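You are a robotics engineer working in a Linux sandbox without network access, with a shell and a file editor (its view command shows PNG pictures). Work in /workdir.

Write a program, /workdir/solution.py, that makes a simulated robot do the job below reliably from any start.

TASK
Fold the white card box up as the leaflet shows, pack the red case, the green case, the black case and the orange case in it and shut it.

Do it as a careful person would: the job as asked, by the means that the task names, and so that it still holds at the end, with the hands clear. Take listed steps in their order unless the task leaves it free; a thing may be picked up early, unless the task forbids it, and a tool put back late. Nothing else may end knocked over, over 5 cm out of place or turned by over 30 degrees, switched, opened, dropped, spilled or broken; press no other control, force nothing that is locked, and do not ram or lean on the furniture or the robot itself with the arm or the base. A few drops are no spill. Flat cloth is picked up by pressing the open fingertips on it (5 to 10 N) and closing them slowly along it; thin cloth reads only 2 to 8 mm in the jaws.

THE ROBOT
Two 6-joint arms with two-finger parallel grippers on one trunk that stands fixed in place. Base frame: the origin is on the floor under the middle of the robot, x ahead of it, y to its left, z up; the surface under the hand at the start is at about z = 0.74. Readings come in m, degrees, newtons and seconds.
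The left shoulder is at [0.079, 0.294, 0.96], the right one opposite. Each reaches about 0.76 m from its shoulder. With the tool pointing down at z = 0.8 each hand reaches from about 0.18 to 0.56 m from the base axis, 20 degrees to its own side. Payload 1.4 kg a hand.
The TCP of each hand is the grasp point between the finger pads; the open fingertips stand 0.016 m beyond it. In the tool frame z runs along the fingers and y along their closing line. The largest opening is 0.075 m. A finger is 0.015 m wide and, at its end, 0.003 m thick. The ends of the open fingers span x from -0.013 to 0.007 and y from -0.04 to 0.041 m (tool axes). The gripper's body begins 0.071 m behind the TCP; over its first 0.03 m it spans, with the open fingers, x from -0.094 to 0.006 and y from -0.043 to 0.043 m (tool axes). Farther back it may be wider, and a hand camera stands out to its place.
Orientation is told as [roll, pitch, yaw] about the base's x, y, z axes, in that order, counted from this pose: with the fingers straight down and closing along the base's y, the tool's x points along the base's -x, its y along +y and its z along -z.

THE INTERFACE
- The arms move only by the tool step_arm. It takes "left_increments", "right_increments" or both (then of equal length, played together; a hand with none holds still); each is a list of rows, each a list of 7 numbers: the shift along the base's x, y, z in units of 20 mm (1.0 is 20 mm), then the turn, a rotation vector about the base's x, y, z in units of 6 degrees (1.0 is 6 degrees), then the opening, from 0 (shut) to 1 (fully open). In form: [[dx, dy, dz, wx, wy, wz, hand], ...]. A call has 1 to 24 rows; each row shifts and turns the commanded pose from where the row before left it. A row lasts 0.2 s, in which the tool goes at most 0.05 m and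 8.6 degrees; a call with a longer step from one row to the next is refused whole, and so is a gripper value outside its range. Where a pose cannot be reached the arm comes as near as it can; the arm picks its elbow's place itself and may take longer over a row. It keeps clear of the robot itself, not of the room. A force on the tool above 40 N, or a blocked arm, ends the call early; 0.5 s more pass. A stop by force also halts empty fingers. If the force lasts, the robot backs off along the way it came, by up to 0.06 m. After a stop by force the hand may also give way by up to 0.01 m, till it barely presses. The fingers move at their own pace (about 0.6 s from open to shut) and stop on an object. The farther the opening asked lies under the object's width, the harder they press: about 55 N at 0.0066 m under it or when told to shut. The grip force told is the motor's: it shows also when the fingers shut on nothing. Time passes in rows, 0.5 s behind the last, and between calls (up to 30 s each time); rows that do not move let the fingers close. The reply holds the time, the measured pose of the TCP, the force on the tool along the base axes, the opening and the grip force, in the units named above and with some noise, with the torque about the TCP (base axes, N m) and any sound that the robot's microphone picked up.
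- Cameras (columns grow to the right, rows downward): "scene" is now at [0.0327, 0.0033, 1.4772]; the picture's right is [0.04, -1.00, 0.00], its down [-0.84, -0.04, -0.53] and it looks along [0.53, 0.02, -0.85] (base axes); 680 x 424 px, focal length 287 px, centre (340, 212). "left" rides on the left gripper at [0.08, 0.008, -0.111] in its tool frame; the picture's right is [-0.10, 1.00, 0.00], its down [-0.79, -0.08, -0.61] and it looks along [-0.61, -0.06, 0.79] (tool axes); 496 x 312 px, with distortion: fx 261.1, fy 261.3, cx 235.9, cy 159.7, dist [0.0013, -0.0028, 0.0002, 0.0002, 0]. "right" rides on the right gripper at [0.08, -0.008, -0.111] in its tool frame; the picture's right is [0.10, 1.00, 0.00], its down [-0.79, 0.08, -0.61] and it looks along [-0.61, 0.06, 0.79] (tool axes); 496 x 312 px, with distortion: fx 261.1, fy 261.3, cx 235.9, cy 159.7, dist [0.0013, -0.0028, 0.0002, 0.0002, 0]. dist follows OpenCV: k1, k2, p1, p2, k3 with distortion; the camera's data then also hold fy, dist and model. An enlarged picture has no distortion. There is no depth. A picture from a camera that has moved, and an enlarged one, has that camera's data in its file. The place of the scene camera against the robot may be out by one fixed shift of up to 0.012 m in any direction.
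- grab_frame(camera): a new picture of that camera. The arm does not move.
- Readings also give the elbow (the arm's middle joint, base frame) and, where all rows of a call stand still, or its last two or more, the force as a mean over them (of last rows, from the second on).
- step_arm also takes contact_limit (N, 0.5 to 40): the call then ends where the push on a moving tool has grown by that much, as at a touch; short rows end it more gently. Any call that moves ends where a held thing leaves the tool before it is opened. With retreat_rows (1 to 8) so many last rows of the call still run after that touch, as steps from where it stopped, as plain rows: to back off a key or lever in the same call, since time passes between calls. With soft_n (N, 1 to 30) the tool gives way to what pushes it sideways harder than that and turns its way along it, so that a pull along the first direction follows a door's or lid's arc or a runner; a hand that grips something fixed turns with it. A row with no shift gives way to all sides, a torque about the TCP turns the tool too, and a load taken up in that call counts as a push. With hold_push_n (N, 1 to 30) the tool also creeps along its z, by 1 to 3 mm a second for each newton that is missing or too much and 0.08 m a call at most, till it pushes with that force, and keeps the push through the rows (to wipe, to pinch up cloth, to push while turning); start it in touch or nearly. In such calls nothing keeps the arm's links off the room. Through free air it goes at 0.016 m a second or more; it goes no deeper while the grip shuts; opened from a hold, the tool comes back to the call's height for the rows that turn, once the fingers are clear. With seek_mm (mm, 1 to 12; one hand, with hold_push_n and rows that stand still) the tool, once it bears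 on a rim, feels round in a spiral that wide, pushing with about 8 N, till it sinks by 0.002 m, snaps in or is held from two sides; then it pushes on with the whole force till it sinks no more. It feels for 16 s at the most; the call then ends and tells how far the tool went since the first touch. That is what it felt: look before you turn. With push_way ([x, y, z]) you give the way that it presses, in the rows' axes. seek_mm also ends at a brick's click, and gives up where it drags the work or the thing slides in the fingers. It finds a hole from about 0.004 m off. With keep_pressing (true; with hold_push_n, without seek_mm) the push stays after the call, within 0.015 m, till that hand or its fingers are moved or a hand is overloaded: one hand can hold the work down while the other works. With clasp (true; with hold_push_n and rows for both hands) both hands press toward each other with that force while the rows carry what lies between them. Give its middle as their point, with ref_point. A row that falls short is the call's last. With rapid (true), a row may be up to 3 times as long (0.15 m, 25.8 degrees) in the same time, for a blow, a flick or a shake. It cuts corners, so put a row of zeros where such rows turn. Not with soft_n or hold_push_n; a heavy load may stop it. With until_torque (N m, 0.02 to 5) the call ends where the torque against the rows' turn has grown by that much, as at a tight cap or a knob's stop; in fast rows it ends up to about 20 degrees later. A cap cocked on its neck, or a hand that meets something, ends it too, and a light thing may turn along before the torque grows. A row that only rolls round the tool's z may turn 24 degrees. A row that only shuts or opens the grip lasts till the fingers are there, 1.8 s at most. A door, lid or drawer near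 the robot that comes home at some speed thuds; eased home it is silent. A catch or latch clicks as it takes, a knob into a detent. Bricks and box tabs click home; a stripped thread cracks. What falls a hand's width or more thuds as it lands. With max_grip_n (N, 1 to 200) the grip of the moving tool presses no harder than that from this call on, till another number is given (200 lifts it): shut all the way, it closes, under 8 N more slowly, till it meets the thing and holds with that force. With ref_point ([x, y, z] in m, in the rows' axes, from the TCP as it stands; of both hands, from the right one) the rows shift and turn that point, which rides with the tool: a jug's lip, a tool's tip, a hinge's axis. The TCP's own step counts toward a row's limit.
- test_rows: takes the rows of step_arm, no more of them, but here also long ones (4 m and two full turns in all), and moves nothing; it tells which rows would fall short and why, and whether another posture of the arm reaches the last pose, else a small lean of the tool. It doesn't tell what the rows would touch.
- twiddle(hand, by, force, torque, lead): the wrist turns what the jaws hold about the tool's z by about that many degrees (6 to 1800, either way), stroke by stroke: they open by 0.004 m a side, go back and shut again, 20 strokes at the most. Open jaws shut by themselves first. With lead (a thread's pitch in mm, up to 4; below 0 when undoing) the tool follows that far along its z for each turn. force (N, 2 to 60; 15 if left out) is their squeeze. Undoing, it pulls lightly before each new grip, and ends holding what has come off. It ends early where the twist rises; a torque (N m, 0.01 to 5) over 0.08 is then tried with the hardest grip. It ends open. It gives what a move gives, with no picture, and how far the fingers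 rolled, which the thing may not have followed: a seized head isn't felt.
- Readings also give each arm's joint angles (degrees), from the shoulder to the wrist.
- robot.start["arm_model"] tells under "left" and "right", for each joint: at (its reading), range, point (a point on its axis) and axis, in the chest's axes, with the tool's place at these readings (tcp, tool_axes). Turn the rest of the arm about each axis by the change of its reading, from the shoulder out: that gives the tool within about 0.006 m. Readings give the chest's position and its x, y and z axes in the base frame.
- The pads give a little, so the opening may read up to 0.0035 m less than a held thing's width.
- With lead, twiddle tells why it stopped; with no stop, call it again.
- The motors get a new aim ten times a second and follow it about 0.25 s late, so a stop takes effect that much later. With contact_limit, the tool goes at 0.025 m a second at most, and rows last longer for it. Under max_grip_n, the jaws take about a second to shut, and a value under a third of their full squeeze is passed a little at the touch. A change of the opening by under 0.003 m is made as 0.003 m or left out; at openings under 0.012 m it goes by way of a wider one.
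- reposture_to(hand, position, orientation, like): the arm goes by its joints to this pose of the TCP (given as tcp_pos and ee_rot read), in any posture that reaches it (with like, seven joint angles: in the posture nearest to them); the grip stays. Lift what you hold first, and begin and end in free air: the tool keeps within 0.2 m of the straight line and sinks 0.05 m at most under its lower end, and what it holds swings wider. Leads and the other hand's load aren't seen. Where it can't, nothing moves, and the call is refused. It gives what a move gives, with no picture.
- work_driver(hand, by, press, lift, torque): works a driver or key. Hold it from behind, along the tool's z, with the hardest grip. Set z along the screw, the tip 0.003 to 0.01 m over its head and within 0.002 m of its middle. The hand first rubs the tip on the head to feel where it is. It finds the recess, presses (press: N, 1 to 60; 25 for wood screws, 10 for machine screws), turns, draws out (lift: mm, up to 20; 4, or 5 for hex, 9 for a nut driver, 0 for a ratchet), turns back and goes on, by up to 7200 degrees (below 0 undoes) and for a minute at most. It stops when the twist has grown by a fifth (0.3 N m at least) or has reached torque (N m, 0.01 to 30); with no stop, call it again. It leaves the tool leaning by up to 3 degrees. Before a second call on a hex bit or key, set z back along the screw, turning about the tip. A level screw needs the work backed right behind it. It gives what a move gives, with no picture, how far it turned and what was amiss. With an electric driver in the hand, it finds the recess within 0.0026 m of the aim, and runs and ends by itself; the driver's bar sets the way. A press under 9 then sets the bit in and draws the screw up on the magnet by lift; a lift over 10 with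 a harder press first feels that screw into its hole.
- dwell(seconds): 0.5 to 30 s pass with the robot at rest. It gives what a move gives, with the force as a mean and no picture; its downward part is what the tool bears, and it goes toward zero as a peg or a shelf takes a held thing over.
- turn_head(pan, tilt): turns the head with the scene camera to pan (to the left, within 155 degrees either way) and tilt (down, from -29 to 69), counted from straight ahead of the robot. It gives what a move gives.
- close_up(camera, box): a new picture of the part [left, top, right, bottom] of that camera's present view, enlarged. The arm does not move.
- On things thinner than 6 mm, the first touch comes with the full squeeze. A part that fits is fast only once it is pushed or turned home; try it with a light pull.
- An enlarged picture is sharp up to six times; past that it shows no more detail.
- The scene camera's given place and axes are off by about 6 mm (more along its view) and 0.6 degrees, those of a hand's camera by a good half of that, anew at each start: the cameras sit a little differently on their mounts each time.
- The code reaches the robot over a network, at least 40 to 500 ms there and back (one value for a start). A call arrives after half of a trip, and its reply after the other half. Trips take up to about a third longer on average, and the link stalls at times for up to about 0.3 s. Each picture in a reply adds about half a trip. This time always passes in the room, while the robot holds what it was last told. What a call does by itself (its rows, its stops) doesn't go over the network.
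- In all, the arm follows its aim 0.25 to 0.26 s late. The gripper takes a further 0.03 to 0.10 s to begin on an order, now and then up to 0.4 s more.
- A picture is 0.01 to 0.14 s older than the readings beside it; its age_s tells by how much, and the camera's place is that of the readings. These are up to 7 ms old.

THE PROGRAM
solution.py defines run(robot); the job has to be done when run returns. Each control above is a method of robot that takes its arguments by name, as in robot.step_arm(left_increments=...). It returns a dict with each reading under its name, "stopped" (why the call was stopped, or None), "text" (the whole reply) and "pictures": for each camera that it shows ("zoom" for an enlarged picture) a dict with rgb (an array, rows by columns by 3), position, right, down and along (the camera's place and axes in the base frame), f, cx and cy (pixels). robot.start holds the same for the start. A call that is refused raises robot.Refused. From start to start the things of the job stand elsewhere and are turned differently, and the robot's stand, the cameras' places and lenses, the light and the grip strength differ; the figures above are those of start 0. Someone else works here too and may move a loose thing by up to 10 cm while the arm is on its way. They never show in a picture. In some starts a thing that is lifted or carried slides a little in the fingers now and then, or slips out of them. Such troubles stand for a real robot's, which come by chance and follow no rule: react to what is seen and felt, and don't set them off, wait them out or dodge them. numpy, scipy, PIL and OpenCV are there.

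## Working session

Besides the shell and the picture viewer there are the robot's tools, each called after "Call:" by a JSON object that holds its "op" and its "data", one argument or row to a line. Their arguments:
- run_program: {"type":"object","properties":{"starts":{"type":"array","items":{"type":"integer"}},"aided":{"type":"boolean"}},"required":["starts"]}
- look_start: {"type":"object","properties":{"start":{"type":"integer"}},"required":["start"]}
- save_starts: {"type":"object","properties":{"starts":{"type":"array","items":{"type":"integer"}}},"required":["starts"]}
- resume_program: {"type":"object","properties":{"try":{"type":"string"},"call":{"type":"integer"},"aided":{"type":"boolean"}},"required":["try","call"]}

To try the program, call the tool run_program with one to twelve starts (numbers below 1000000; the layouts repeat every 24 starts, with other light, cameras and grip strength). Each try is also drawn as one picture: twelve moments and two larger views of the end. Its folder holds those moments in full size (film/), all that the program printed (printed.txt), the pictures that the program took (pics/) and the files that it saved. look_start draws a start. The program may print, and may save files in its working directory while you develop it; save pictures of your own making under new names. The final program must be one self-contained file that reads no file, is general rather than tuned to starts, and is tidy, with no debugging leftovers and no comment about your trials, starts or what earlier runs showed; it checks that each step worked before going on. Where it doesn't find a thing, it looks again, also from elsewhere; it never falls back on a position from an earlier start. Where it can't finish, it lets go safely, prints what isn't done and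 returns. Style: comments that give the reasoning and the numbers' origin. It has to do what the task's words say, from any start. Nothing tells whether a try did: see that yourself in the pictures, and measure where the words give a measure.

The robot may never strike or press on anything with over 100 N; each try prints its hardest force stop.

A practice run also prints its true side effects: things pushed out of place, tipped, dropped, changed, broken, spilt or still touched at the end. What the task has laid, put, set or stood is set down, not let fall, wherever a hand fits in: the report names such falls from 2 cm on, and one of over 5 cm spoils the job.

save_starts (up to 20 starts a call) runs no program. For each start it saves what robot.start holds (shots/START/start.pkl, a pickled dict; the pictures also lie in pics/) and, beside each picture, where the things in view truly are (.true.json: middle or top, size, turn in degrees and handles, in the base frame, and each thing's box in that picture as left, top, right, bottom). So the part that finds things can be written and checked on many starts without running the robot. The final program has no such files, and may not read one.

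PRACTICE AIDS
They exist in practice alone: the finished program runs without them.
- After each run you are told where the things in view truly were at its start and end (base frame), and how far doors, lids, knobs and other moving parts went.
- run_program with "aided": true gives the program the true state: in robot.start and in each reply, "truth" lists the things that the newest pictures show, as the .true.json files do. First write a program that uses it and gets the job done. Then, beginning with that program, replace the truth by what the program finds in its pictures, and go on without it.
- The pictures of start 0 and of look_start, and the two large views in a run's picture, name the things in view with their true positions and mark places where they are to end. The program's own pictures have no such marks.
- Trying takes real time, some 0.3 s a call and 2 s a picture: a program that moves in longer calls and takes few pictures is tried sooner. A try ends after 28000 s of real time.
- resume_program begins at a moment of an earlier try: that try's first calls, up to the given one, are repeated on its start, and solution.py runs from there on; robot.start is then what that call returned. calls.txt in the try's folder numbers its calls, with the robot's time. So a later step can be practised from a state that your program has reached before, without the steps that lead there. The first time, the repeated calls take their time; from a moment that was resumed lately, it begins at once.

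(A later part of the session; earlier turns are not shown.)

```bash
cd /workdir && cat src/f_plan.py src/g_fold.py src/h_ears.py
```

```text
# ---------------------------------------------------------------- keeping clear

def balls(hand, way):
    """Centres and radii of balls round the arm at a waypoint, the fingers' ends left out.

    There are two sets of centres: the true pose, and the command that lies beyond it under a
    push. The robot's own check for self-contact goes by the command.
    """
    g = way.gap * 500
    on_tool = np.array([(-45, 0, -112, 50), (-45, 0, -150, 38), (80, 0, -127, 24), (35, 0, -125, 14)] + [
        ball for s in (1, -1) for ball in
        [(-10, s * (g + 3), -25, 16), (-22, s * (g + 8), -55, 28), (-40, s * (g + 8), -95, 32)]]) / 1000

    def centres(q):
        joints, _, p, R = chain(hand, q)
        links = [joints[a] + t * (joints[a + 1] - joints[a])
                 for a, parts in ((1, (0.6,)), (2, (0, .2, .4, .6, .8)), (3, (0, .5, 1))) for t in parts]
        return np.vstack([p + on_tool[:, :3] @ R.T, links])

    q = inverse(hand, way.p, way.R)
    true = centres(q)
    told = centres(q + bending(hand, q, way)) if way.push.any() else true
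    return np.array([true, told]), np.r_[on_tool[:, 3], np.array([40, 50, 40, 40, 45, 55, 55, 55, 55]) / 1000]


def all_balls(hand, ways):
    parts = [balls(hand, w) for w in ways]
    return np.concatenate([c for c, _ in parts], axis=1), np.concatenate([r for _, r in parts])


def apart(a, b):
    return (np.linalg.norm(a[0][:, :, None] - b[0][:, None], axis=3) - a[1][:, None] - b[1]).min()


def finger_room(way, points):
    """About how far the nearest of these points is from the hand."""
    if len(points) == 0:
        return 1.0
    x, y, z = ((points - way.p) @ way.R).T
    y, back = abs(y) - way.gap / 2, -z
    thickness = np.interp(back, [0, 0.028, 0.08], [0.002, 0.007, 0.025])
    finger = np.max([z, x - 0.007, (-0.005 - back - x) * 0.7, -0.09 - x, y - thickness, -y], axis=0)
    body = np.max([0.085 - back, x - 0.01, -0.096 - x, y - 0.04], axis=0)
    camera = np.linalg.norm(np.c_[x - 0.08, y + way.gap / 2, z + 0.127], axis=1) - 0.026
    return min(finger.min(), body.min(), camera.min())


def room(hand, way, points=()):
    """The least margin (m) to joint limits, the robot's own plate, the table and these points."""
    joints = spare(hand, way.p, way.R) - 2
    if joints < 0:
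        return -1.0
    centres, radii = balls(hand, way)
    plate = np.hypot(np.maximum(centres[..., 0] - 0.155, 0), np.maximum(centres[..., 2] - 0.895, 0)) - radii
    table = (centres[0, :, 2] - radii)[:4] - TABLE - 0.025
    return min(joints * 0.002, plate.min(), table.min(), finger_room(way, points))


def tool_at(point, R, gap=0.0, finger=0, push=(0, 0, 0)):
    """The waypoint that puts the lowest corner of a fingertip (0: of both, shut) at a point."""
    corner = np.array([-0.006 * np.clip(R[2, 0] / 0.1, -1, 1), finger * gap / 2, 0])
    return Way(point - R @ corner, R, gap, push)


def other(hand):
    return HANDS[hand == "left"]


class Hands(Eyes):
    """Moves from place to place, and the hold on the box."""

    angles = {}

    def obstacles(self, leave=()):
        return self.box(standing_edges(self.angles, leave))

    def safe_height(self):
        return max(TABLE + 0.06, self.obstacles()[:, 2].max(initial=0) + 0.035)

    def swing(self, hand, a, b):
        """Waypoints from a to b with the joints turning evenly."""
        qa, qb = inverse(hand, a.p, a.R), inverse(hand, b.p, b.R)
        count = int(deg(abs(qb - qa).max()) / 4) + 1
        ways = []
        for t in np.arange(1, count + 1) / count:
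            p, R = forward(hand, qa + t * (qb - qa))
            p[2] = max(p[2], a.p[2] + t * (b.p[2] - a.p[2]))
            ways.append(Way(p, R, a.gap + t * (b.gap - a.gap)))
        return ways

    def raised(self, hand, way):
        """The same pose, higher than the box; drawn in toward the shoulder if the arm is too short."""
        p = np.r_[way.p[:2], max(way.p[2], self.safe_height())]
        for _ in range(20):
            if spare(hand, p, way.R) > 1:
                break
            p = p + 0.005 * unit([0.06 - p[0], 0.3 * SIDE[hand] - p[1], 0])
        return Way(p, way.R, way.gap)

    def routes(self, hand, start, end):
        """Ways up, across and down: direct, drawn aside, and by the parking place."""
        first, last = self.raised(hand, start), self.raised(hand, end)
        aside = [self.raised(hand, Way(w.p + [0, 0.06 * SIDE[hand], 0], w.R, w.gap)) for w in (first, last)]
        for stops in ([], aside, [Way(*PARK[hand], end.gap)]):
            if all(spare(hand, w.p, w.R) > 0 for w in stops):
                across = [w for a, b in zip([first] + stops, stops + [last]) for w in self.swing(hand, a, b)]
                yield [first] + across + [Way(end.p, end.R, end.gap)]

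    def flights(self, ends):
        """Paths that take one hand or both to their waypoints, together or in turn: the roomiest first."""
        options = {h: self.routes(h, self.arm[h].goal, ends[h]) if h in ends else [[self.arm[h].goal]] for h in HANDS}
        options = [[(r, [balls(h, w) for w in r], min([room(h, w) for w in r[1:-2]] + [0.0])) for r in o] for h, o in options.items()]
        found = []
        for (left, left_balls, left_room), (right, right_balls, right_room) in product(*options):
            n, m = len(left), len(right)
            orders = [(np.linspace(0, n - 1, max(n, m)).round(), np.linspace(0, m - 1, max(n, m)).round()),
                      (np.arange(n + m - 1), np.arange(n + m - 1) - n + 1), (np.arange(n + m - 1) - m + 1, np.arange(n + m - 1))]
            for i, k in orders[:3 if len(ends) == 2 else 1]:
                i, k = np.clip(i, 0, n - 1).astype(int), np.clip(k, 0, m - 1).astype(int)
                gaps = [apart(left_balls[a], right_balls[b]) for a, b in zip(i[::2], k[::2])]
                tight = np.sum(np.maximum(0.05 - np.array(gaps), 0) ** 2)
                paths = {"left": [left[a] for a in i], "right": [right[b] for b in k]}
                found.append((10 * tight - left_room - right_room + 2e-4 * len(i), {h: paths[h] for h in ends}))
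        return [paths for _, paths in sorted(found, key=lambda option: option[0])]

    def allowed(self, paths, then=None):
        """Ask the robot whether it would pass through these poses, each hand 3 mm nearer to the other."""
        rows = {}
        for h in paths:
            count = min(len(paths[h]), 24 - len(then[h]) if then else 24)
            ways = [paths[h][i] for i in np.linspace(0, len(paths[h]) - 1, count).round().astype(int)] + (then[h] if then else [])
            rows[h + "_increments"] = self.arm[h].trial_rows(ways, [0, -0.003 * SIDE[h] * bool(then), 0])
        try:
            text = self.robot.test_rows(**rows)["text"]
        except self.robot.Refused as e:
            print(e)
            return False
        if "fall short" in text: print('      ', text[:20], text[text.index('('):][:80])
        return "fall short" not in text

    def plan_flight(self, ends, then=None, tries=8):
        return next((paths for paths in self.flights(ends)[:tries] if self.allowed(paths, then)), None)

    def fly(self, ends):
        paths = self.plan_flight(ends)
        if paths is None:
            raise Trouble("no free way for the arms")
        self.travel(paths)

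    def park(self, hands=HANDS):
        """Hands out of the head camera's way."""
        ends = {h: Way(*PARK[h], self.arm[h].goal.gap) for h in hands if np.linalg.norm(self.arm[h].goal.p - PARK[h][0]) > 0.01}
        if ends:
            self.fly(ends)

    def plan_hold(self, hand, spots, work, force=16):
        """The pose for pressing on one of these spots that keeps farthest from the other hand's work."""
        points = self.obstacles()
        busy = all_balls(other(hand), work)
        best = (-1, None)
        for rank, spot in enumerate(spots):
            for yaw in range(-120, 121, 30):
                for roll in (-35, -20, 0, 20, 35):
                    for pitch in (-25, -12, 0, 15):
                        way = tool_at(self.box(*spot, CARD), from_angles(roll, pitch, yaw), push=(0, 0, -force))
                        margin = min(room(hand, way, points), 0.015)
                        if margin > max(best[0] - 0.003, -0.02):
                            gap = apart(balls(hand, way), busy)
                            score = min(margin, gap) + 0.05 * min(gap, 0.05) - 2e-5 * np.hypot(roll, pitch) - 0.001 * rank
                            best = max(best, (score, way), key=lambda pair: pair[0])
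        return best

    def hold(self, hand, way, work=None):
        """Press the box on the table with the shut fingers."""
        self.fly({hand: Way(way.p + [0, 0, 0.012], way.R, 0.0), **({other(hand): work} if work else {})})
        self.move({hand: [Way(way.p, way.R), way]}, step=0.005)

    def let_go(self, hand):
        self.move({hand: [Way(), Way(self.arm[hand].goal.p + [0, 0, 0.01])]})


# ---------------------------------------------------------------- folding a panel up from the table

class Crease:
    """Waypoints for one finger's inner face at a crease, in the upright plane across it."""

    def __init__(self, box, name, hand, flip, lean, along=0.0):
        _, middle, out, outline = PANELS[name]
        self.name, self.hand, self.flip, self.lean, self.along = name, hand, flip, lean, along
        self.length = max(((PANELS[n][3] - middle) @ out).max() for n in family(name))
        self.lift = 1.2 * np.ptp(outline @ np.cross([0, 0, 1], out)) / self.length
        self.table, self.rest = 0.0, 0.0
        self.put(box)

    def put(self, box):
        _, middle, out, _ = PANELS[self.name]
        self.site = Frame(*box(middle)[:2], box.yaw + np.arctan2(out[1], out[0]))

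    def at(self, r, z, push=(0, 0), tilt=9, gap=0.045):
        R = rot_y(rad(tilt)) @ rot_x(rad(-self.flip * self.lean)) @ from_angles(0, 0, -90 * self.flip)
        return tool_at(self.site(r, self.along, z + self.table), self.site.R @ R, gap, self.flip, self.site.R @ [push[0], 0, push[1]])

    def finger(self, arm):
        """Where the working fingertip is: outward from the crease, and above the table."""
        p, R = arm.pose()
        r, _, z = self.site.local(2 * p - tool_at(p, R, arm.goal.gap, self.flip).p)
        return r, z - self.table

    def strain(self, angle):
        """The share of its full resistance that the crease gives at an angle: it rests at 0.59 of its last bend beyond 14 degrees."""
        return np.clip((angle - self.rest) / (0.7 * self.rest + 14), 0, 1)

    def edge(self, angle, depth=0.0, press=None):
        """The fingertip depth below the panel's edge, pressing toward the crease and lifting by friction."""
        c, s = np.cos(rad(angle)), np.sin(rad(angle))
        lift = self.lift * min(1, 0.5 + angle / 20) * (1 - angle / 500)
        push = (0, 0) if press is None else np.array([-press * c - lift * s, -press * s + lift * c]) * (self.strain(angle) if self.rest else 1)
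        return self.at(self.length * c + CARD / 2 * s - 0.1 * depth, self.length * s - depth, push)

    def down(self, angle, effort=1.0):
        """The fingertip on the outer face of a panel that leans far over, pushing square to it."""
        c, s = np.cos(rad(angle)), np.sin(rad(angle))
        force, reach = effort * self.lift / 0.62, 0.62 * self.length
        return self.at(reach * c + CARD / 2 * s, reach * s + CARD / 2 * (1 - c), (-force * s, force * c))

    def outline(self, top):
        ways = [self.at(self.length + 0.012, 0), self.edge(25, 0, min(2 + 2.7 * self.lift, 15)), self.edge(min(top, 90), 0.012)]
        if top < 50:
            return ways[:2]
        if self.name == "front wall":
            return ways + [self.at(0.046, 0.01, tilt=-17), self.at(0.013, 0.047, tilt=0), self.at(0.006, 0.025, tilt=0)]
        return ways + [self.down(top)]


class Folder(Hands):
    def plan_fold(self, name, spots, top, alongs=(0.0,), force=16):
        """Choose hand and poses for a fold, and the other hand's hold."""
        points, options = self.obstacles(family(name)), []
        for hand in HANDS:
            for flip in (1, -1):
                for lean in (0, 12, 24, -12, -24):
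                    for along in alongs:
                        crease = Crease(self.box, name, hand, flip, lean, along)
                        margin = min(min(room(hand, w, points) for w in crease.outline(top)), 0.012)
                        if margin > 0:
                            options.append((margin - 1e-4 * abs(lean), crease))
        options.sort(key=lambda option: -option[0])
        best = (-1, None, None)
        for hand in HANDS:
            for score, crease in [o for o in options if o[1].hand == hand][:2]:
                margin, hold = self.plan_hold(other(hand), spots, crease.outline(top), force)
                if margin > 0:
                    best = max(best, (score + margin, crease, hold), key=lambda option: option[0])
        return best

    def reach_edge(self, crease, angle, depth):
        """Bring the fingertip to the edge of a panel that stands at this angle; a low one along the table."""
        hand = crease.hand
        r, z = crease.length * np.cos(rad(angle)), crease.length * np.sin(rad(angle)) - depth
        down = -2 if z < 0.003 else 0
        self.move({hand: [crease.at(r + 0.012, z), crease.at(r + 0.010, z, (0, down))]}, step=0.005)
        if down:
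            crease.table += crease.finger(self.arm[hand])[1]
        self.move({hand: crease.at(r, z, (-1, down))}, step=0.004)

    def pry(self, crease):
        """Bend a flat panel far enough that a gap stays under its edge."""
        hand, arm, length = crease.hand, self.arm[crease.hand], crease.length
        press = min(2 + 2.7 * crease.lift, 15)
        self.reach_edge(crease, 0, 0)
        self.move({hand: crease.at(length, 0, (-press, -2))})
        for angle in range(12, 66, 6):
            self.move({hand: [crease.edge(angle - d, 0, press) for d in ((8, 4, 0) if angle == 12 else (0,))]})
            r, z = crease.finger(arm)
            if np.hypot(r, z) < length - 0.01:
                self.move({hand: [crease.at(r, z + 0.005), crease.at(length + 0.012, z + 0.005)]})
                return
            if z > length * np.sin(rad(36 if crease.name == 'wall top' else 25)):
                break
        self.move({hand: [crease.edge(4, 0, 0.7 * press), crease.at(length + 0.010, 0.004)]}, step=0.004)

    def bend(self, crease, start, top):
        """Get under the raised edge, push the panel on to top degrees, and ease it back.

        Let go at once, the panel snaps back and loses some of its set.
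        """
        hand, length = crease.hand, crease.length
        depth = min(length * np.sin(rad(start)), 0.35 * length)
        crease.rest = start
        self.reach_edge(crease, start, depth)
        ways = [crease.edge(a, max(depth, min(0.35 * length, 0.012)), crease.lift * np.interp(a, [10, 60], [1.8, 0.3]))
                for a in (30, 50, 70) if a > start + 5]
        ways += [crease.down(a, 0.8 * crease.strain(a)) for a in (92, 114, 136, 158) if start + 5 < a < top + 5]
        self.follow(hand, ways)
        back = [crease.down(130, 0.5), crease.down(100, 0.2), crease.down(60, 0)]
        if top > 170:
            self.move({hand: crease.down(top, 2.2)}, step=0.003)
            back.insert(0, crease.down(160, 0.7))
        self.peek(crease.name)
        self.move({hand: back}, step=0.003)


# ---------------------------------------------------------------- the ears

class Gate:
    """The two fingers astride a side wall: the inner one sweeps the ear in, the outer one backs the wall."""

    # mm beyond the ear's crease and inward from the wall, opening, outward lean, push along and across
    SWEEP = [(40, -26, 20, 17, 0, 0), (40, 0, 20, 17, 0, 0.8), (33, 18, 24, 17, -0.6, 0.7), (20, 27, 55, 10, -1.2, 0),
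             (2, 27, 60, 4, -1.4, -0.5), (-11, 26, 60, 3, -1.4, -0.6), (-12, 25, 28, 3, -1.4, 0), (-28, 25, 28, 3, -2.3, 0)]
    PINCH = [(-28, 1.5, 0, 3, -1, 0)]
    BACK = [(-28, 25, 28, 3, 0, 0), (-12, 25, 28, 3, 0, 0), (-4, 28, 55, 3, 0, 0), (12, 28, 55, 3, 0, 0)]

    def __init__(self, name, hand, flip, pitch):
        self.name, self.hand, self.flip, self.pitch = name, hand, flip, pitch
        self.end, self.side = np.sign(PANELS[name][1][:2])

    def axes(self, beyond):
        """The tool's axes, and how far the finger's leading edge stands before its middle at the ear's top."""
        pitch = self.pitch * np.interp(beyond, [15, 40], [1, 0.4 if self.pitch > 15 else 1])
        R = rot_y(rad(self.end * pitch)) @ from_angles(0, 0, 90 - 90 * self.flip)
        rim = np.array([[6, 0, 0], [6, 0, -17], [-6, 0, 0], [-23, 0, -17]]) @ R.T
        return R, (-self.end * rim[:, 0]).max()

    def ways(self, box, table):
        """Waypoints by the inner finger's leading edge, its tip 22 mm above the table."""
        out = []
        for beyond, inward, gap, lean, along, across in table:
            R, lead = self.axes(beyond)
            R = rot_x(rad(-self.side * lean)) @ R
            point = np.array([self.end * (58.5 + beyond + lead), self.side * (86.5 - inward), 22])
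            middle = (point + gap / 2 * self.side * R[:, 1] * np.sign(R[1, 1])) / 1000
            out.append(Way(box(middle), box.R @ R, gap / 1000, box.R @ [self.end * along, -self.side * across, 0]))
        return out


class Ears(Folder):
    def plan_ear(self, name):
        points = self.obstacles(family(PANELS[name][0]))
        side = np.sign(PANELS[name][1][1])
        best = (-1, None, None)
        for hand in HANDS:
            options = []
            for flip in (1, -1):
                for pitch in (-20, -10, 0, 10, 20, 30):
                    gate = Gate(name, hand, flip, pitch)
                    ways = gate.ways(self.box, [Gate.SWEEP[i] for i in (0, 2, 3, 4, 7)])
                    margin = min(min(room(hand, w, points) for w in ways), 0.006)
                    options.append((margin - 5e-4 * gate.axes(0)[1] - 5e-5 * abs(pitch), margin, gate, ways))
            score, margin, gate, ways = max(options, key=lambda option: option[0])
            if margin > 0:
                margin, hold = self.plan_hold(other(hand), [(0, -0.04 * side), (0, -0.02 * side)], ways)
                if margin > 0:
                    best = max(best, (score + margin, gate, hold), key=lambda option: option[0])
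        return best

    def sweep_ear(self, gate, first=0):
        hand, ways = gate.hand, gate.ways(self.box, Gate.SWEEP[first:])
        self.fly({hand: ways[0]})
        self.move({hand: ways[1:]}, step=0.006)

        self.move({hand: gate.ways(self.box, Gate.PINCH)}, step=0.003, rest=2, max_grip_n=15)

        self.move({hand: gate.ways(self.box, Gate.BACK)}, step=0.004)
```

```bash
cd /workdir && cat src/i_carry.py src/j_wall.py src/k_lid.py src/z_dev.py src/x1.py; echo ------; tail -n 60 runs/067_start11/solution.py; echo -----; tail -n 40 runs/048_start11/solution.py
```

```text
# ---------------------------------------------------------------- moving the box and the cases

def between(a, b, t):
    return Frame(a.x + t * (b.x - a.x), a.y + t * (b.y - a.y), a.yaw + t * wrap(b.yaw - a.yaw))


def riding(frame, grip, lift=0.0, gap=None):
    """The waypoint of a grip that is given in a frame."""
    return Way(frame(grip.p) + [0, 0, lift], frame.R @ grip.R, grip.gap if gap is None else gap)


class Carrier(Ears):
    def wall_grips(self):
        """Grips from above on the standing walls, 22 mm deep, in the box frame."""
        for name in ("left side", "right side"):
            angle, s = self.angles.get(name, 0), np.sign(PANELS[name][1][1])
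            if angle > 55:
                for lean in (90 - angle, 0):
                    for yaw in (0, 180):
                        for pitch in (0, 15, -15):
                            point = np.array([0, s * (0.0865 + 0.02 * np.sin(rad(lean))), 0.021])
                            yield name, Way(point, rot_x(rad(-s * lean)) @ from_angles(0, pitch, yaw), 0.035), 1e-4 * abs(pitch) + 0.002 * (lean == 0)

    def plan_carry(self, target):
        best = (-1, None, None)
        for name, grip, cost in self.wall_grips():
            points = self.obstacles([name])
            for hand in HANDS:
                margins = [room(hand, riding(self.box, grip), points)]
                margins += [room(hand, riding(between(self.box, target, t), grip)) for t in (0.33, 0.67, 1)]
                best = max(best, (min(*margins, 0.012) - cost, hand, grip), key=lambda option: option[0])
        return best

    def carry(self, hand, grip, target):
        """Slide the box to a new place by one of its walls."""
        self.fly({hand: riding(self.box, grip)})
        self.move({hand: Way(gap=0.0)}, rest=4, max_grip_n=20)
        count = int(max(np.hypot(target.x - self.box.x, target.y - self.box.y) / 0.03, abs(wrap(target.yaw - self.box.yaw)) / 0.15)) + 1
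        path = [riding(between(self.box, target, t), grip, 0.004, 0.0) for t in np.linspace(0, 1, count + 1)]
        self.move({hand: path + [riding(target, grip, 0, 0.0)]}, step=0.01, spin=3.0)
        self.move({hand: Way(gap=grip.gap)}, rest=2)
        self.box = target

    def move_case(self, hand, grip, start, end):
        self.fly({hand: riding(start, grip, 0.025, 0.062)})
        self.move({hand: riding(start, grip, 0, 0.062)}, step=0.008)
        self.move({hand: Way(gap=0.0)}, rest=4, max_grip_n=15)
        self.fly({hand: riding(end, grip, 0.015, 0.0)})
        self.move({hand: [riding(end, grip, 0, 0.0), Way(push=(0, 0, -1.5))]}, step=0.005)
        self.move({hand: Way(gap=0.050)}, rest=2)
        self.move({hand: riding(end, grip, 0.03, 0.050)})

    def plan_case(self, hand, start, ends, points=()):
        best = (-1, None, None)
        for quarter in range(4):
            for pitch in (0, -15, -30, 15):
                grip = Way((0, 0, 0.006), from_angles(0, pitch, 90 * quarter), 0.062)
                first = room(hand, riding(start, grip))
                for end in ends:
                    score = min(first, room(hand, riding(end, grip, 0, 0.05), points), 0.01) - 1e-4 * abs(pitch)
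                    best = max(best, (score, grip, end), key=lambda option: option[0])
        return best


# ---------------------------------------------------------------- the front wall

class Roller(Carrier):
    def kink(self, crease):
        """Pinch the standing wall's upper part and bend it in against the wall."""
        hand = crease.hand

        def pinch(wall, tilt, gap, push=(0, 0)):
            r, z = 0.046 * np.cos(rad(wall)), 0.046 * np.sin(rad(wall)) + CARD / 2
            return crease.at(r + max(gap, CARD) / 2, z, push, tilt, max(gap, CARD)).after(Way(gap=0)), gap

        def held(wall, tilt, gap=0.0, push=(0, 0)):
            way = crease.at(0.046 * np.cos(rad(wall)) + gap / 2, 0.046 * np.sin(rad(wall)) + CARD / 2, push, tilt, gap)
            return way

        self.move({hand: [held(78, 9, 0.02, (-1, 0)), held(78, 9, 0.02, (-1, 0)), held(78, 9, 0.0)]}, step=0.006, max_grip_n=30, rest=3)
        self.trace(hand); self.peek('front wall')
        self.move({hand: [held(55, -5), held(30, -12), held(8, -17, 0, (0, -2))]}, step=0.004, spin=3.0, rest=1)
        self.trace(hand); self.peek('front wall')
        self.move({hand: [held(20, -10), held(33, 0)]}, step=0.004, spin=3.0)
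        self.move({hand: held(33, 0, 0.03)}, rest=2)
        self.move({hand: Way(self.arm[hand].goal.p + [0, 0, 0.06])})
        self.peek('front wall')

    def roll_over(self, crease):
        """The outer finger stands the wall up, then the inner one rolls its upper part down over the ears."""
        hand = crease.hand

        def tip(r, z, tilt, gap, *push):
            """By the tip of the finger that is nearer to the floor's middle."""
            return crease.at((r + gap * np.cos(rad(tilt))) / 1000, (z - gap * np.sin(rad(tilt))) / 1000, push or (0, 0), tilt, gap / 1000)

        self.fly({hand: tip(72, 50, 20, 44)})
        self.move({hand: [tip(53, 53, 20, 44, -0.5, 0), tip(33, 61, 20, 44, -1.4, 0), tip(12, 65, 20, 44, -2, -1.2),
                          tip(-9, 61, 20, 44, -2, -3), tip(-20, 55, 20, 44, -1, -6)]}, step=0.005)
        self.trace(hand); self.peek('front wall')
        self.angles.update({"front wall": 78, "wall top": 66, "inner wall": 19})
        self.let_go(other(hand))
        for name in ("left side", "right side"):
            self.press_side(other(hand), name)
            self.trace(hand); self.peek('front wall')
        self.park([other(hand)])
        checkpoint(self, 'seated')
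        self.roll_home(crease)

    def roll_home(self, crease):
        hand = crease.hand

        def tip(r, z, tilt, gap, *push):
            """By the tip of the finger that is nearer to the floor's middle."""
            return crease.at((r + gap * np.cos(rad(tilt))) / 1000, (z - gap * np.sin(rad(tilt))) / 1000, push or (0, 0), tilt, gap / 1000)

        self.move({hand: [tip(-25, 45, 15, 36, 1, -6.5), tip(-28, 35, 8, 32, 1, -7.5), tip(-27, 25, 0, 30, 1, -6.5)]}, step=0.004, max_grip_n=200)
        self.trace(hand); self.peek('front wall')
        self.move({hand: [tip(-31, 13, 0, 33, 0.5, -6), tip(-31, 3, 0, 33, 0, -4)]}, step=0.004)
        self.trace(hand); self.peek('front wall')
        self.move({hand: tip(-4, 3, 0, 0, 0, -2)}, rest=4, step=0.005)
        checkpoint(self, 'shut')
        for gap in (0.0, 0.0045, 0.008, 0.0112):
            self.move({hand: Way(gap=gap, push=(0, 0, -2))}, rest=6)
            self.trace(hand); self.peek('front wall')
            print(self.reply[hand + '_grip_force'])
        self.move({hand: tip(-14, 3, 0, 22)}, rest=2)
        self.trace(hand); self.peek('front wall')
        self.move({hand: tip(-35, 6, 0, 60)}, rest=2)

    def press_side(self, hand, name):
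        """Push a side wall upright for a moment, clear of the other hand."""
        points, there = self.obstacles([name]), balls(other(hand), self.arm[other(hand)].goal)
        back = -np.sign(PANELS[name][1][1])
        best = (-1, None)
        for flip in (1, -1):
            for lean in (-30, -20, -10, 0, 10, 20, 30):
                for along in (0, 0.015, 0.03):
                    crease = Crease(self.box, name, hand, flip, lean, back * along)
                    ways = [crease.at(0.026, 0.028, (0, 0), 5, 0.04), crease.at(0.001, 0.028, (-2.2, 0), 0, 0.03)]
                    margin = min(min(room(hand, w, points) for w in ways), 0.008)
                    if margin > 0:
                        margin = min(margin, *(apart(balls(hand, w), there) for w in ways))
                    best = max(best, (margin - 0.05 * along - 2e-5 * abs(lean), ways, flip, lean, along), key=lambda option: option[0])
        print(name, best[0], best[2:])
        ways = best[1]
        self.fly({hand: ways[0]})
        self.move({hand: ways[1]}, step=0.005, rest=1)
        self.trace(hand); self.peek('front wall')
        self.move({hand: ways[0]}, step=0.006)

    def plan_press_top(self, hand):
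        """Shut fingers that lean over the floor, their sloping edge across the top of the front wall."""
        there = balls(other(hand), self.arm[other(hand)].goal)
        best = (-1, None)
        for v in (-0.07, -0.055, -0.04, 0.04, 0.055, 0.07):
            for yaw in (-30, -15, 0, 15, 30):
                for pitch in (20, 28, 36):
                    for roll in (-20, -10, 0, 10, 20):
                        R = self.box.R @ from_angles(roll, pitch, yaw)
                        way = Way(self.box(-0.055, v, 0.048) - R @ [-0.014, 0, -0.008], R, 0.0)
                        margin = min(room(hand, way), 0.01)
                        if margin > 0:
                            margin += min(apart(balls(hand, way), there), 0.03) - 1e-4 * (abs(roll) + pitch) - 0.05 * abs(v)
                        best = max(best, (margin, way, v, yaw, pitch, roll), key=lambda option: option[0])
        print(best[0], best[2:], apart(balls(hand, best[1]), there))
        return best[1]


# ---------------------------------------------------------------- the lid

class Hinge(Crease):
    """The back wall and the lid as one chain, pushed by the shut fingers."""

    def __init__(self, box, hand, flip, lean, along):
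        super().__init__(box, "back wall", hand, flip, lean, along)

    def at(self, r, z, push=(0, 0), tilt=32):
        return super().at(r, z, push, tilt, 0.0)

    def raising(self, angle, press):
        """The push on the lid's far end; pressed toward the crease, the box doesn't tip."""
        c, s = np.cos(rad(angle)), np.sin(rad(angle))
        lift = 1.35 * min(angle / 14, 1)
        return -press * c - lift * s, -press * s + lift * c

    def on_flap(self, angle, gap, press=0.0):
        """The fingers astride the flap, 25 mm deep, with both creases bent by angle."""
        slope = rad(2 * angle + 97)
        r, z = sum(length * np.array([np.cos(a), np.sin(a)]) for length, a in ((0.043, rad(angle)), (0.112, rad(2 * angle)), (0.008, slope)))
        way = self.at(r, z + CARD / 2, self.raising(1.7 * angle, press) if press else (0, 0), 90 - deg(slope))
        way.gap = gap
        return way

    def corner(self, angle, press):
        """The fingertip 10 mm under the lid's far corner, which is raised by angle about the back wall's crease."""
        radius = 0.158 - 4e-6 * angle ** 2
        return self.at(radius * np.cos(rad(angle)) - 0.005, max(radius * np.sin(rad(angle)) - 0.01, 0.003), self.raising(angle, press))

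    def on_lid(self, slope, more=0.0):
        """The fingertip on the lid, 78 mm from its crease, with the back wall upright and the lid slope degrees open."""
        c, s = np.cos(rad(slope)), np.sin(rad(slope))
        return self.at(-0.078 * c + 0.003 * s, 0.0445 + 0.078 * s + 0.002 * c, (-max(2.4 * s, 1), -2.4 * c - more))


class Closer(Roller):
    def paddles(self, hand, yaws, force):
        """Poses of the shut fingers with the end of their sloping edge on the top of the front wall."""
        for v, yaw, pitch, roll in product((-0.05, -0.025, 0, 0.025, 0.05), yaws, (28, 36), (-15, 0, 15)):
            R = self.box.R @ from_angles(roll, pitch, yaw)
            way = Way(self.box(-0.051, v, 0.046) - R @ [-0.006, 0, 0], R, 0.0, (0, 0, -force))
            if room(hand, way) > 0.004:
                yield way, 1e-4 * (abs(roll) + 0.3 * abs(wrap(yaw, 180))) + 0.2 * abs(v)


import pickle, glob, sys
from PIL import Image
np.set_printoptions(precision=2, suppress=True, linewidth=200)
class Tap:
    def __init__(s, robot, n=0):
        s._r = robot; s.n = n; s.start = robot.start; s.Refused = robot.Refused; s.truth = robot.start.get('truth'); s.t = 0
    def __getattr__(s, name):
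        f = getattr(s._r, name)
        def g(**k):
            s.n += 1
            r = f(**k)
            if r.get('pictures'): s.truth = r.get('truth')
            s.t = r.get('time', s.t)
            return r
        return g
def checkpoint(j, name):
    d = {k: v for k, v in j.__dict__.items() if k != 'robot'}
    pickle.dump((j.robot.n, plainify(d)), open(f'ck_{name}.pkl', 'wb')); print('CK', name, j.robot.n, j.robot.t)
def plainify(o):
    if type(o).__name__ in ('Arm', 'Way', 'Frame', 'View'): return {'__c': type(o).__name__, 'd': plainify(o.__dict__)}
    if isinstance(o, dict): return {k: plainify(v) for k, v in o.items()}
    if isinstance(o, (list, tuple)): return type(o)(plainify(v) for v in o)
    return o
def revive(o):
    if isinstance(o, dict) and '__c' in o:
        c = globals()[o['__c']]; x = c.__new__(c); x.__dict__.update(revive(o['d'])); o['__c'] == 'Way' and x.__dict__.setdefault('twist', np.zeros(3)); return x
    if isinstance(o, dict): return {k: revive(v) for k, v in o.items()}
    if isinstance(o, (list, tuple)): return type(o)(revive(v) for v in o)
    return o
def restore(cls, robot, run, name):
    n, d = pickle.load(open(glob.glob(f'/workdir/runs/{run:03d}_*/ck_{name}.pkl')[0], 'rb'))
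    j = cls.__new__(cls); j.__dict__.update(revive(d)); j.robot = Tap(robot, n); return j
def state(j):
    t = j.robot.truth or []
    sh = lambda n: ''.join(w[0] for w in n[15:].split()) + ('' if n[15:] != 'left side' else '')
    return ' '.join(f"{sh(o['name'])}={o['now']:.0f}" for o in t if 'now' in o and 'box' in o['name']) + ' ' + str([(o['centre'], o['yaw'] + 90, o['tilt']) for o in t if o['name'] == 'white card box'])
def snap(j, name, at=(0, 0, .02), r=.1, cam='scene'):
    v = j.look_at(j.box(np.array(at) + np.array([[r, r, 0], [-r, -r, 0], [r, -r, 0], [-r, r, 0]]) * [.6, 1, 1]), 0) if cam == 'scene' else j.look(cam)
    Image.fromarray(v.rgb).save(name + '.png')
    pickle.dump(plainify(dict(view=v, box=j.box, truth=j.robot.truth, arm=j.arm)), open(name + '.pkl', 'wb'))
    print(name, j.robot.t, state(j)); return v
def tell(j, tag, hs=HANDS):
    print(tag, *[f"{h[0]}: {j.box.local(j.arm[h].pose()[0])*1000} miss{j.arm[h].miss()@j.box.R*1000} load{j.arm[h].load()@j.box.R} gap{j.arm[h].gap*1000:.1f}" for h in hs])
def W(j, p, rpy=None, gap=None, push=(0, 0, 0), off=(0, 0, 0)):
    R = j.box.R @ (from_angles(*rpy) if len(np.shape(rpy)) == 1 else rpy)
    return Way(j.box(np.array(p) / 1000) - R @ np.array(off) / 1000, R, None if gap is None else gap / 1000, j.box.R @ np.array(push, float))
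def ang(j, name, at=(0, 0, .02), r=.05, save=None):
    v = j.look_at(j.box(np.array(at) + np.array([[r, r, 0], [-r, -r, 0]])), 0)
    if save: Image.fromarray(v.rgb).save(save + '.png')
    return ([o['now'] for o in j.robot.truth if o['name'] == 'white card box ' + name] or [None])[0]
def where(j):
    j.look('scene'); return [(o['centre'], round(o['yaw'] + 90, 1)) for o in j.robot.truth if o['name'] == 'white card box']

TRUE = {n: 'white card box ' + n.replace('wing', 'lid wing').replace('flap', 'lid flap') for n in PANELS}
def true_box(t):
    b = [o for o in t if o['name'] == 'white card box'][0]
    yaw = rad(b['yaw'] + 90); P = []; Q = []
    for n in ('left side', 'right side', 'front wall', 'back wall'):
        for o in t:
            if o['name'] == TRUE[n]: P.append(PANELS[n][1][:2]); Q.append(o['pivot'][:2])
    P = np.array(P + [[0, 0]]); Q = np.array(Q + [b['centre'][:2]])
    f = least_squares(lambda x: np.r_[(P @ rot_z(x[2])[:2, :2].T + x[:2] - Q).ravel(), (x[2] - yaw) * .06], [*b['centre'][:2], yaw]).x
    return Frame(*f), b['tilt']
def cheat(j, tag=None):
    v = j.look_at(j.box(np.array([[-.15, .13, 0], [-.15, -.13, 0], [.25, .12, 0], [.25, -.12, 0]])), 0)
    t = j.robot.truth
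    if not any(o['name'] == 'white card box' for o in t): j.look('scene'); t = j.robot.truth
    prior = (j.box, dict(j.angles))
    b, tilt = true_box(t); j.box = Frame(b.x + .0041, b.y + .0038, b.yaw + rad(.3))
    j.angles = dict(j.angles); j.angles.update({n: o['now'] for n in PANELS for o in t if o['name'] == TRUE[n] and 'now' in o})
    j.cases = dict(getattr(j, 'cases', {})); j.cases.update({o['name'][:-5]: Frame(o['centre'][0] + .004, o['centre'][1] + .004, rad(o['yaw'])) for o in t if o['name'].endswith(' case')})
    if tag:
        Image.fromarray(v.rgb).save(tag + '.png')
        pickle.dump(plainify(dict(view=v, box=j.box, angles=j.angles, truth=t, arm=j.arm, prior=prior)), open(tag + '.pkl', 'wb'))
    print('>', tag, round(j.robot.t), j.box, tilt, ' '.join(f"{''.join(w[0] for w in n.split()) if ' ' in n else n}={a:.0f}" for n, a in j.angles.items() if abs(a) > .5))
def tracer(j, hand):
    a = j.arm[hand]; print('   ', hand[0], (j.box.local(a.pose()[0]) * 1000).round(), 'miss', (a.miss() @ j.box.R * 1000).round(), 'push', (a.goal.push @ j.box.R).round(1), 'load', (a.load() @ j.box.R).round(1), round(a.gap * 1000, 1), *[l for l in j.reply['text'].split('\n') if 'ound' in l or 'lick' in l])
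def peek(j, name, only=None):
    j.k = getattr(j, 'k', 0) + 1
    v = j.look_at(j.box(PANELS[name][1] + np.array([[.07, .07, 0], [-.07, -.07, .05]])), 0); Image.fromarray(v.rgb).save(f'p{j.k:02d}.png')
    print('        ', j.k, ' '.join(f"{''.join(w[0] for w in n.split()) if ' ' in n else n}={o['now']:.0f}" for n in PANELS for o in j.robot.truth if o['name'] == TRUE[n] and 'now' in o and (abs(o['now']) > .5) and n in getattr(j, 'only', PANELS)))
Body.peek = peek; Body.trace = tracer
def run(robot):
    j = restore(Closer, robot, 48, 'wall'); j.k = 0; j.only = ('back wall', 'lid', 'flap', 'left wing', 'right wing', 'left back ear', 'right back ear')
    j.angles.update({'flap': 6, 'left wing': 5, 'right wing': 2})
    for name in ('left back ear', 'right back ear'):
        keep = j.box; j.box = Frame(keep.x + .005, keep.y, keep.yaw - .04)
        score, g, hold = j.plan_ear(name); j.box = keep; print(score, g.hand, g.flip, g.pitch)
        j.hold(other(g.hand), hold)
        j.sweep_ear(g, 3)
        j.let_go(other(g.hand)); j.park()
    checkpoint(j, 'ears')
    for name, spots, top in (('right wing', [(.135, 0.03), (.135, 0), (.17, .03)], 180), ('left wing', [(.135, -0.03), (.135, 0), (.17, -.03)], 180), ('flap', [(.13, 0), (.13, .04), (.13, -.04)], 100)):
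        if name == 'flap': checkpoint(j, 'wings')
        score, c, hold = j.plan_fold(name, spots, 135, force=22)
        print(name, score, c.hand, c.flip, c.lean)
        j.hold(other(c.hand), hold, c.at(c.length + .012, .010))
        j.pry(c)
        j.bend(c, 12, top); j.peek(name)
        j.let_go(other(c.hand)); j.angles[name] = 95; j.park(); cheat(j, name)
    checkpoint(j, 'flap')
    for name, hand, u, v in (('green', 'left', .017, .03), ('red', 'left', .017, -.03), ('black', 'right', -.024, .03), ('orange', 'right', -.024, -.03)):
        ends = [Frame(*j.box(u, v, 0)[:2], j.box.yaw + k * np.pi / 2) for k in range(4)]
        for e in ends: e.origin = e.origin + [0, 0, CARD]
        best = (-1,)
        for q in range(4):
            for pitch in (0, -15, -30, 15):
                grip = Way((0, 0, 0.006), from_angles(0, pitch, 90 * q), 0.062)
                first = room(hand, riding(j.cases[name], grip))
                for e in ends:
                    w = riding(e, grip, 0, .05)
                    if abs(w.R[:, 1] @ j.box.R[:, 1]) < .9: continue
                    sc = min(first, room(hand, w, j.obstacles()), .01) - 1e-4 * abs(pitch)
                    best = max(best, (sc, grip, e, q, pitch), key=lambda o: o[0])
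        j.move_case(hand, best[1], j.cases[name], best[2])
        j.park([hand])
    cheat(j, 'packed'); j.peek('back wall')
    checkpoint(j, 'ready')
------
    v = j.look_at(j.box(np.array([[-.15, .13, 0], [-.15, -.13, 0], [.25, .12, 0], [.25, -.12, 0]])), 0)
    t = j.robot.truth
    if not any(o['name'] == 'white card box' for o in t): j.look('scene'); t = j.robot.truth
    prior = (j.box, dict(j.angles))
    b, tilt = true_box(t); j.box = Frame(b.x + .0041, b.y + .0038, b.yaw + rad(.3))
    j.angles = dict(j.angles); j.angles.update({n: o['now'] for n in PANELS for o in t if o['name'] == TRUE[n] and 'now' in o})
    j.cases = dict(getattr(j, 'cases', {})); j.cases.update({o['name'][:-5]: Frame(o['centre'][0] + .004, o['centre'][1] + .004, rad(o['yaw'])) for o in t if o['name'].endswith(' case')})
    if tag:
        Image.fromarray(v.rgb).save(tag + '.png')
        pickle.dump(plainify(dict(view=v, box=j.box, angles=j.angles, truth=t, arm=j.arm, prior=prior)), open(tag + '.pkl', 'wb'))
    print('>', tag, round(j.robot.t), j.box, tilt, ' '.join(f"{''.join(w[0] for w in n.split()) if ' ' in n else n}={a:.0f}" for n, a in j.angles.items() if abs(a) > .5))
def tracer(j, hand):
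    a = j.arm[hand]; print('   ', hand[0], (j.box.local(a.pose()[0]) * 1000).round(), 'miss', (a.miss() @ j.box.R * 1000).round(), 'push', (a.goal.push @ j.box.R).round(1), 'load', (a.load() @ j.box.R).round(1), round(a.gap * 1000, 1), *[l for l in j.reply['text'].split('\n') if 'ound' in l or 'lick' in l])
def peek(j, name, only=None):
    j.k = getattr(j, 'k', 0) + 1
    v = j.look_at(j.box(PANELS[name][1] + np.array([[.07, .07, 0], [-.07, -.07, .05]])), 0); Image.fromarray(v.rgb).save(f'p{j.k:02d}.png')
    print('        ', j.k, ' '.join(f"{''.join(w[0] for w in n.split()) if ' ' in n else n}={o['now']:.0f}" for n in PANELS for o in j.robot.truth if o['name'] == TRUE[n] and 'now' in o and (abs(o['now']) > .5) and n in getattr(j, 'only', PANELS)))
Body.peek = peek; Body.trace = tracer
def run(robot):
    j = restore(Closer, robot, 63, 'ready'); j.k = 0; j.only = ('back wall', 'lid', 'flap', 'left wing', 'right wing', 'left back ear', 'right back ear')
    opts = []
    for flip, lean, along in product((1, -1), (0, 12, -12), (0, .03, -.03)):
        c = Hinge(j.box, 'left', flip, lean, along)
        ways = [c.on_flap(0, .035), c.on_flap(24, 0), c.at(.172, .01), c.corner(25, 3), c.on_lid(90), c.on_lid(36), c.on_lid(12)]
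        m = min(min(room('left', w) for w in ways + [c.on_lid(0, 15)]), .015)
        if m > 0:
            B = all_balls('left', ways)
            for hold, cost in j.paddles('right', (150, 165, 180, 195, 210), 24):
                opts.append((m + min(apart(balls('right', hold), B), .04) - cost - 2e-4 * abs(lean) - .2 * abs(along), c, hold, ways))
    opts.sort(key=lambda o: -o[0])
    for sc, c, hold, ways in opts[:10]:
        print(sc, c.flip, c.lean, c.along, j.box.local(hold.p), hold.R[:, 2] @ j.box.R)
        paths = j.plan_flight({'left': ways[0], 'right': Way(hold.p + [0, 0, .012], hold.R, 0)}, {'left': ways, 'right': [hold] * len(ways)}, 2)
        if paths: break
    j.travel(paths); j.settle(['right'])
    j.move({'right': [Way(hold.p, hold.R), hold]}, step=.005); j.trace('right')
    j.move({'left': Way(gap=0)}, rest=4, max_grip_n=15); j.trace('left')
    j.move({'left': [c.on_flap(a, 0, 4) for a in (3, 8, 14, 19, 24)]}, step=.008, spin=3, rest=1); 
    j.move({'left': [c.on_flap(15, 0, 2), c.on_flap(6, 0)]}, step=.008, spin=3)
    w = c.on_flap(6, .035)
    j.move({'left': [w, w, w, Way(w.p - .04 * w.R[:, 2])]})
    j.move({'left': [c.at(.175, .09)]})
    j.move({'left': [c.at(.175, .03), c.at(.172, .004), c.at(.155, .004, (-1.5, 0))]}, step=.008)
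    j.move({'left': [c.corner(8, 2), c.corner(12, 3.3), c.corner(17, 3.5)]}, step=.006); j.trace('left'); j.peek('back wall')
    j.move({'left': [c.corner(23, 3.3), c.at(.12, .062, (-2.3, 0)), c.at(.09, .06, (-1.8, 0)), c.at(.062, .058, (-2.2, 0))]}, step=.008); j.trace('left'); j.peek('back wall')
    j.move({'left': [c.at(.045, .085, (-2, 0)), c.at(.02, .11, (-1.6, 0)), c.on_lid(90)]}, step=.008); j.trace('left'); j.peek('back wall')
    j.move({'left': [c.on_lid(s) for s in (75, 60, 48, 37)]}, step=.006); j.trace('left'); j.peek('back wall')
    checkpoint(j, 'half')
    R = j.arm['right'].goal.R; v = j.box.local(hold.p)[1]
    def tuck(u, z, push=0): return Way(j.box(u / 1000, v, z / 1000) - R @ [.006, 0, 0], R, 0, j.box.R @ [push, 0, 0])
    j.let_go('right'); j.move({'right': tuck(-70, 64)}); j.trace('left'); j.peek('back wall')
    j.move({'left': c.on_lid(23)}, step=.004); j.trace('left'); j.peek('back wall')
    j.move({'right': tuck(-42, 64, 1.5)}, step=.004); j.trace('right'); j.peek('back wall')
    j.move({'left': c.on_lid(11, 1), 'right': tuck(-46, 57, 1.2)}, step=.003); j.trace('left'); j.trace('right'); j.peek('back wall')
    j.move({'right': tuck(-85, 65)}, step=.006); j.peek('back wall')
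    for s, f in ((4, 1), (0, 3), (0, 8), (0, 15)):
        j.move({'left': c.on_lid(s, f)}, step=.004); j.trace('left'); j.peek('back wall')
    checkpoint(j, 'down')
    j.let_go('left'); j.move({'left': Way(j.arm['left'].goal.p + [0, 0, .05])}); j.peek('back wall')
    j.park(); cheat(j, 'end'); j.peek('back wall')
-----
            if o['name'] == TRUE[n]: P.append(PANELS[n][1][:2]); Q.append(o['pivot'][:2])
    P = np.array(P + [[0, 0]]); Q = np.array(Q + [b['centre'][:2]])
    f = least_squares(lambda x: np.r_[(P @ rot_z(x[2])[:2, :2].T + x[:2] - Q).ravel(), (x[2] - yaw) * .06], [*b['centre'][:2], yaw]).x
    return Frame(*f), b['tilt']
def cheat(j, tag=None):
    v = j.look_at(j.box(np.array([[-.15, .13, 0], [-.15, -.13, 0], [.25, .12, 0], [.25, -.12, 0]])), 0)
    t = j.robot.truth
    if not any(o['name'] == 'white card box' for o in t): j.look('scene'); t = j.robot.truth
    prior = (j.box, dict(j.angles))
    b, tilt = true_box(t); j.box = Frame(b.x + .0041, b.y + .0038, b.yaw + rad(.3))
    j.angles = dict(j.angles); j.angles.update({n: o['now'] for n in PANELS for o in t if o['name'] == TRUE[n] and 'now' in o})
    j.cases = dict(getattr(j, 'cases', {})); j.cases.update({o['name'][:-5]: Frame(o['centre'][0] + .004, o['centre'][1] + .004, rad(o['yaw'])) for o in t if o['name'].endswith(' case')})
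    if tag:
        Image.fromarray(v.rgb).save(tag + '.png')
        pickle.dump(plainify(dict(view=v, box=j.box, angles=j.angles, truth=t, arm=j.arm, prior=prior)), open(tag + '.pkl', 'wb'))
    print('>', tag, round(j.robot.t), j.box, tilt, ' '.join(f"{''.join(w[0] for w in n.split()) if ' ' in n else n}={a:.0f}" for n, a in j.angles.items() if abs(a) > .5))
def tracer(j, hand):
    a = j.arm[hand]; print('   ', hand[0], (j.box.local(a.pose()[0]) * 1000).round(), 'miss', (a.miss() @ j.box.R * 1000).round(), 'push', (a.goal.push @ j.box.R).round(1), 'load', (a.load() @ j.box.R).round(1), round(a.gap * 1000, 1), *[l for l in j.reply['text'].split('\n') if 'ound' in l or 'lick' in l])
def peek(j, name, only=None):
    j.k = getattr(j, 'k', 0) + 1
    v = j.look_at(j.box(PANELS[name][1] + np.array([[.07, .07, 0], [-.07, -.07, .05]])), 0); Image.fromarray(v.rgb).save(f'p{j.k:02d}.png')
    print('        ', j.k, ' '.join(f"{''.join(w[0] for w in n.split()) if ' ' in n else n}={o['now']:.0f}" for n in PANELS for o in j.robot.truth if o['name'] == TRUE[n] and 'now' in o and (abs(o['now']) > .5)))
Body.peek = peek; Body.trace = tracer
def run(robot):
    j = restore(Roller, robot, 47, 'shut'); j.k = 0
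    j.angles.update({'front wall': 90, 'wall top': 90, 'inner wall': 90, 'left side': 90, 'right side': 90, 'left front ear': 90, 'right front ear': 90})
    hand = 'right'
    j.move({hand: Way(gap=0.0075, push=(0, 0, -2))}, rest=2)
    w = j.plan_press_top('left')
    j.hold('left', w, 5)
    for f in (10, 15, 20, 25):
        j.move({'left': Way(push=(0, 0, -f))}, rest=2)
        j.trace('left'); j.peek('front wall')
        if 'lick' in j.reply['text']: break
    j.move({hand: Way(gap=0.03)}, rest=3); j.trace('right'); j.peek('front wall')
    j.let_go('left')
    j.move({hand: Way(gap=0.075)}, rest=3); j.peek('front wall')
    j.park()
    cheat(j, 'end')
    checkpoint(j, 'wall')
```

```bash
cd /workdir && ls pics | head -100; ls runs | tail -n 80 | tr '\n' ' '; ls runs/067_start11; ls start0 start0/pics
```

```text
leaf.png
m.png
s11.png
starts.png
tops.png
tops2.png
001_start0 004_start0 005_start10 006_start11 007_start11 008_start11 009_start11 010_start11 011_start11 012_start11 013_start11 014_start11 015_start11 016_start11 017_start11 018_start11 019_start11 020_start11 021_start11 022_start11 023_start11 024_start11 025_start11 026_start11 027_start11 028_start11 029_start11 030_start11 031_start11 032_start11 033_start11 034_start11 035_start11 036_start11 037_start11 038_start11 039_start11 040_start11 041_start11 042_start11 043_start11 044_start11 045_start11 046_start11 047_start11 048_start11 049_start11 050_start11 051_start11 052_start11 053_start11 054_start11 055_start11 056_start11 057_start11 058_start11 059_start11 060_start11 061_start11 062_start11 063_start11 064_start11 065_start11 066_start11 067_start11 068_start11 069_start11 070_start11 071_start11 calls.txt
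ck_down.pkl
ck_half.pkl
end.pkl
end.png
film
film.png
p01.png
p02.png
p03.png
p04.png
p05.png
p06.png
p07.png
p08.png
p09.png
p10.png
p11.png
p12.png
p13.png
p14.png
p15.png
pics
printed.txt
solution.py
start0:
pics

start0/pics:
000_left.json
000_left.png
000_right.json
000_right.png
000_scene.json
000_scene.png
```

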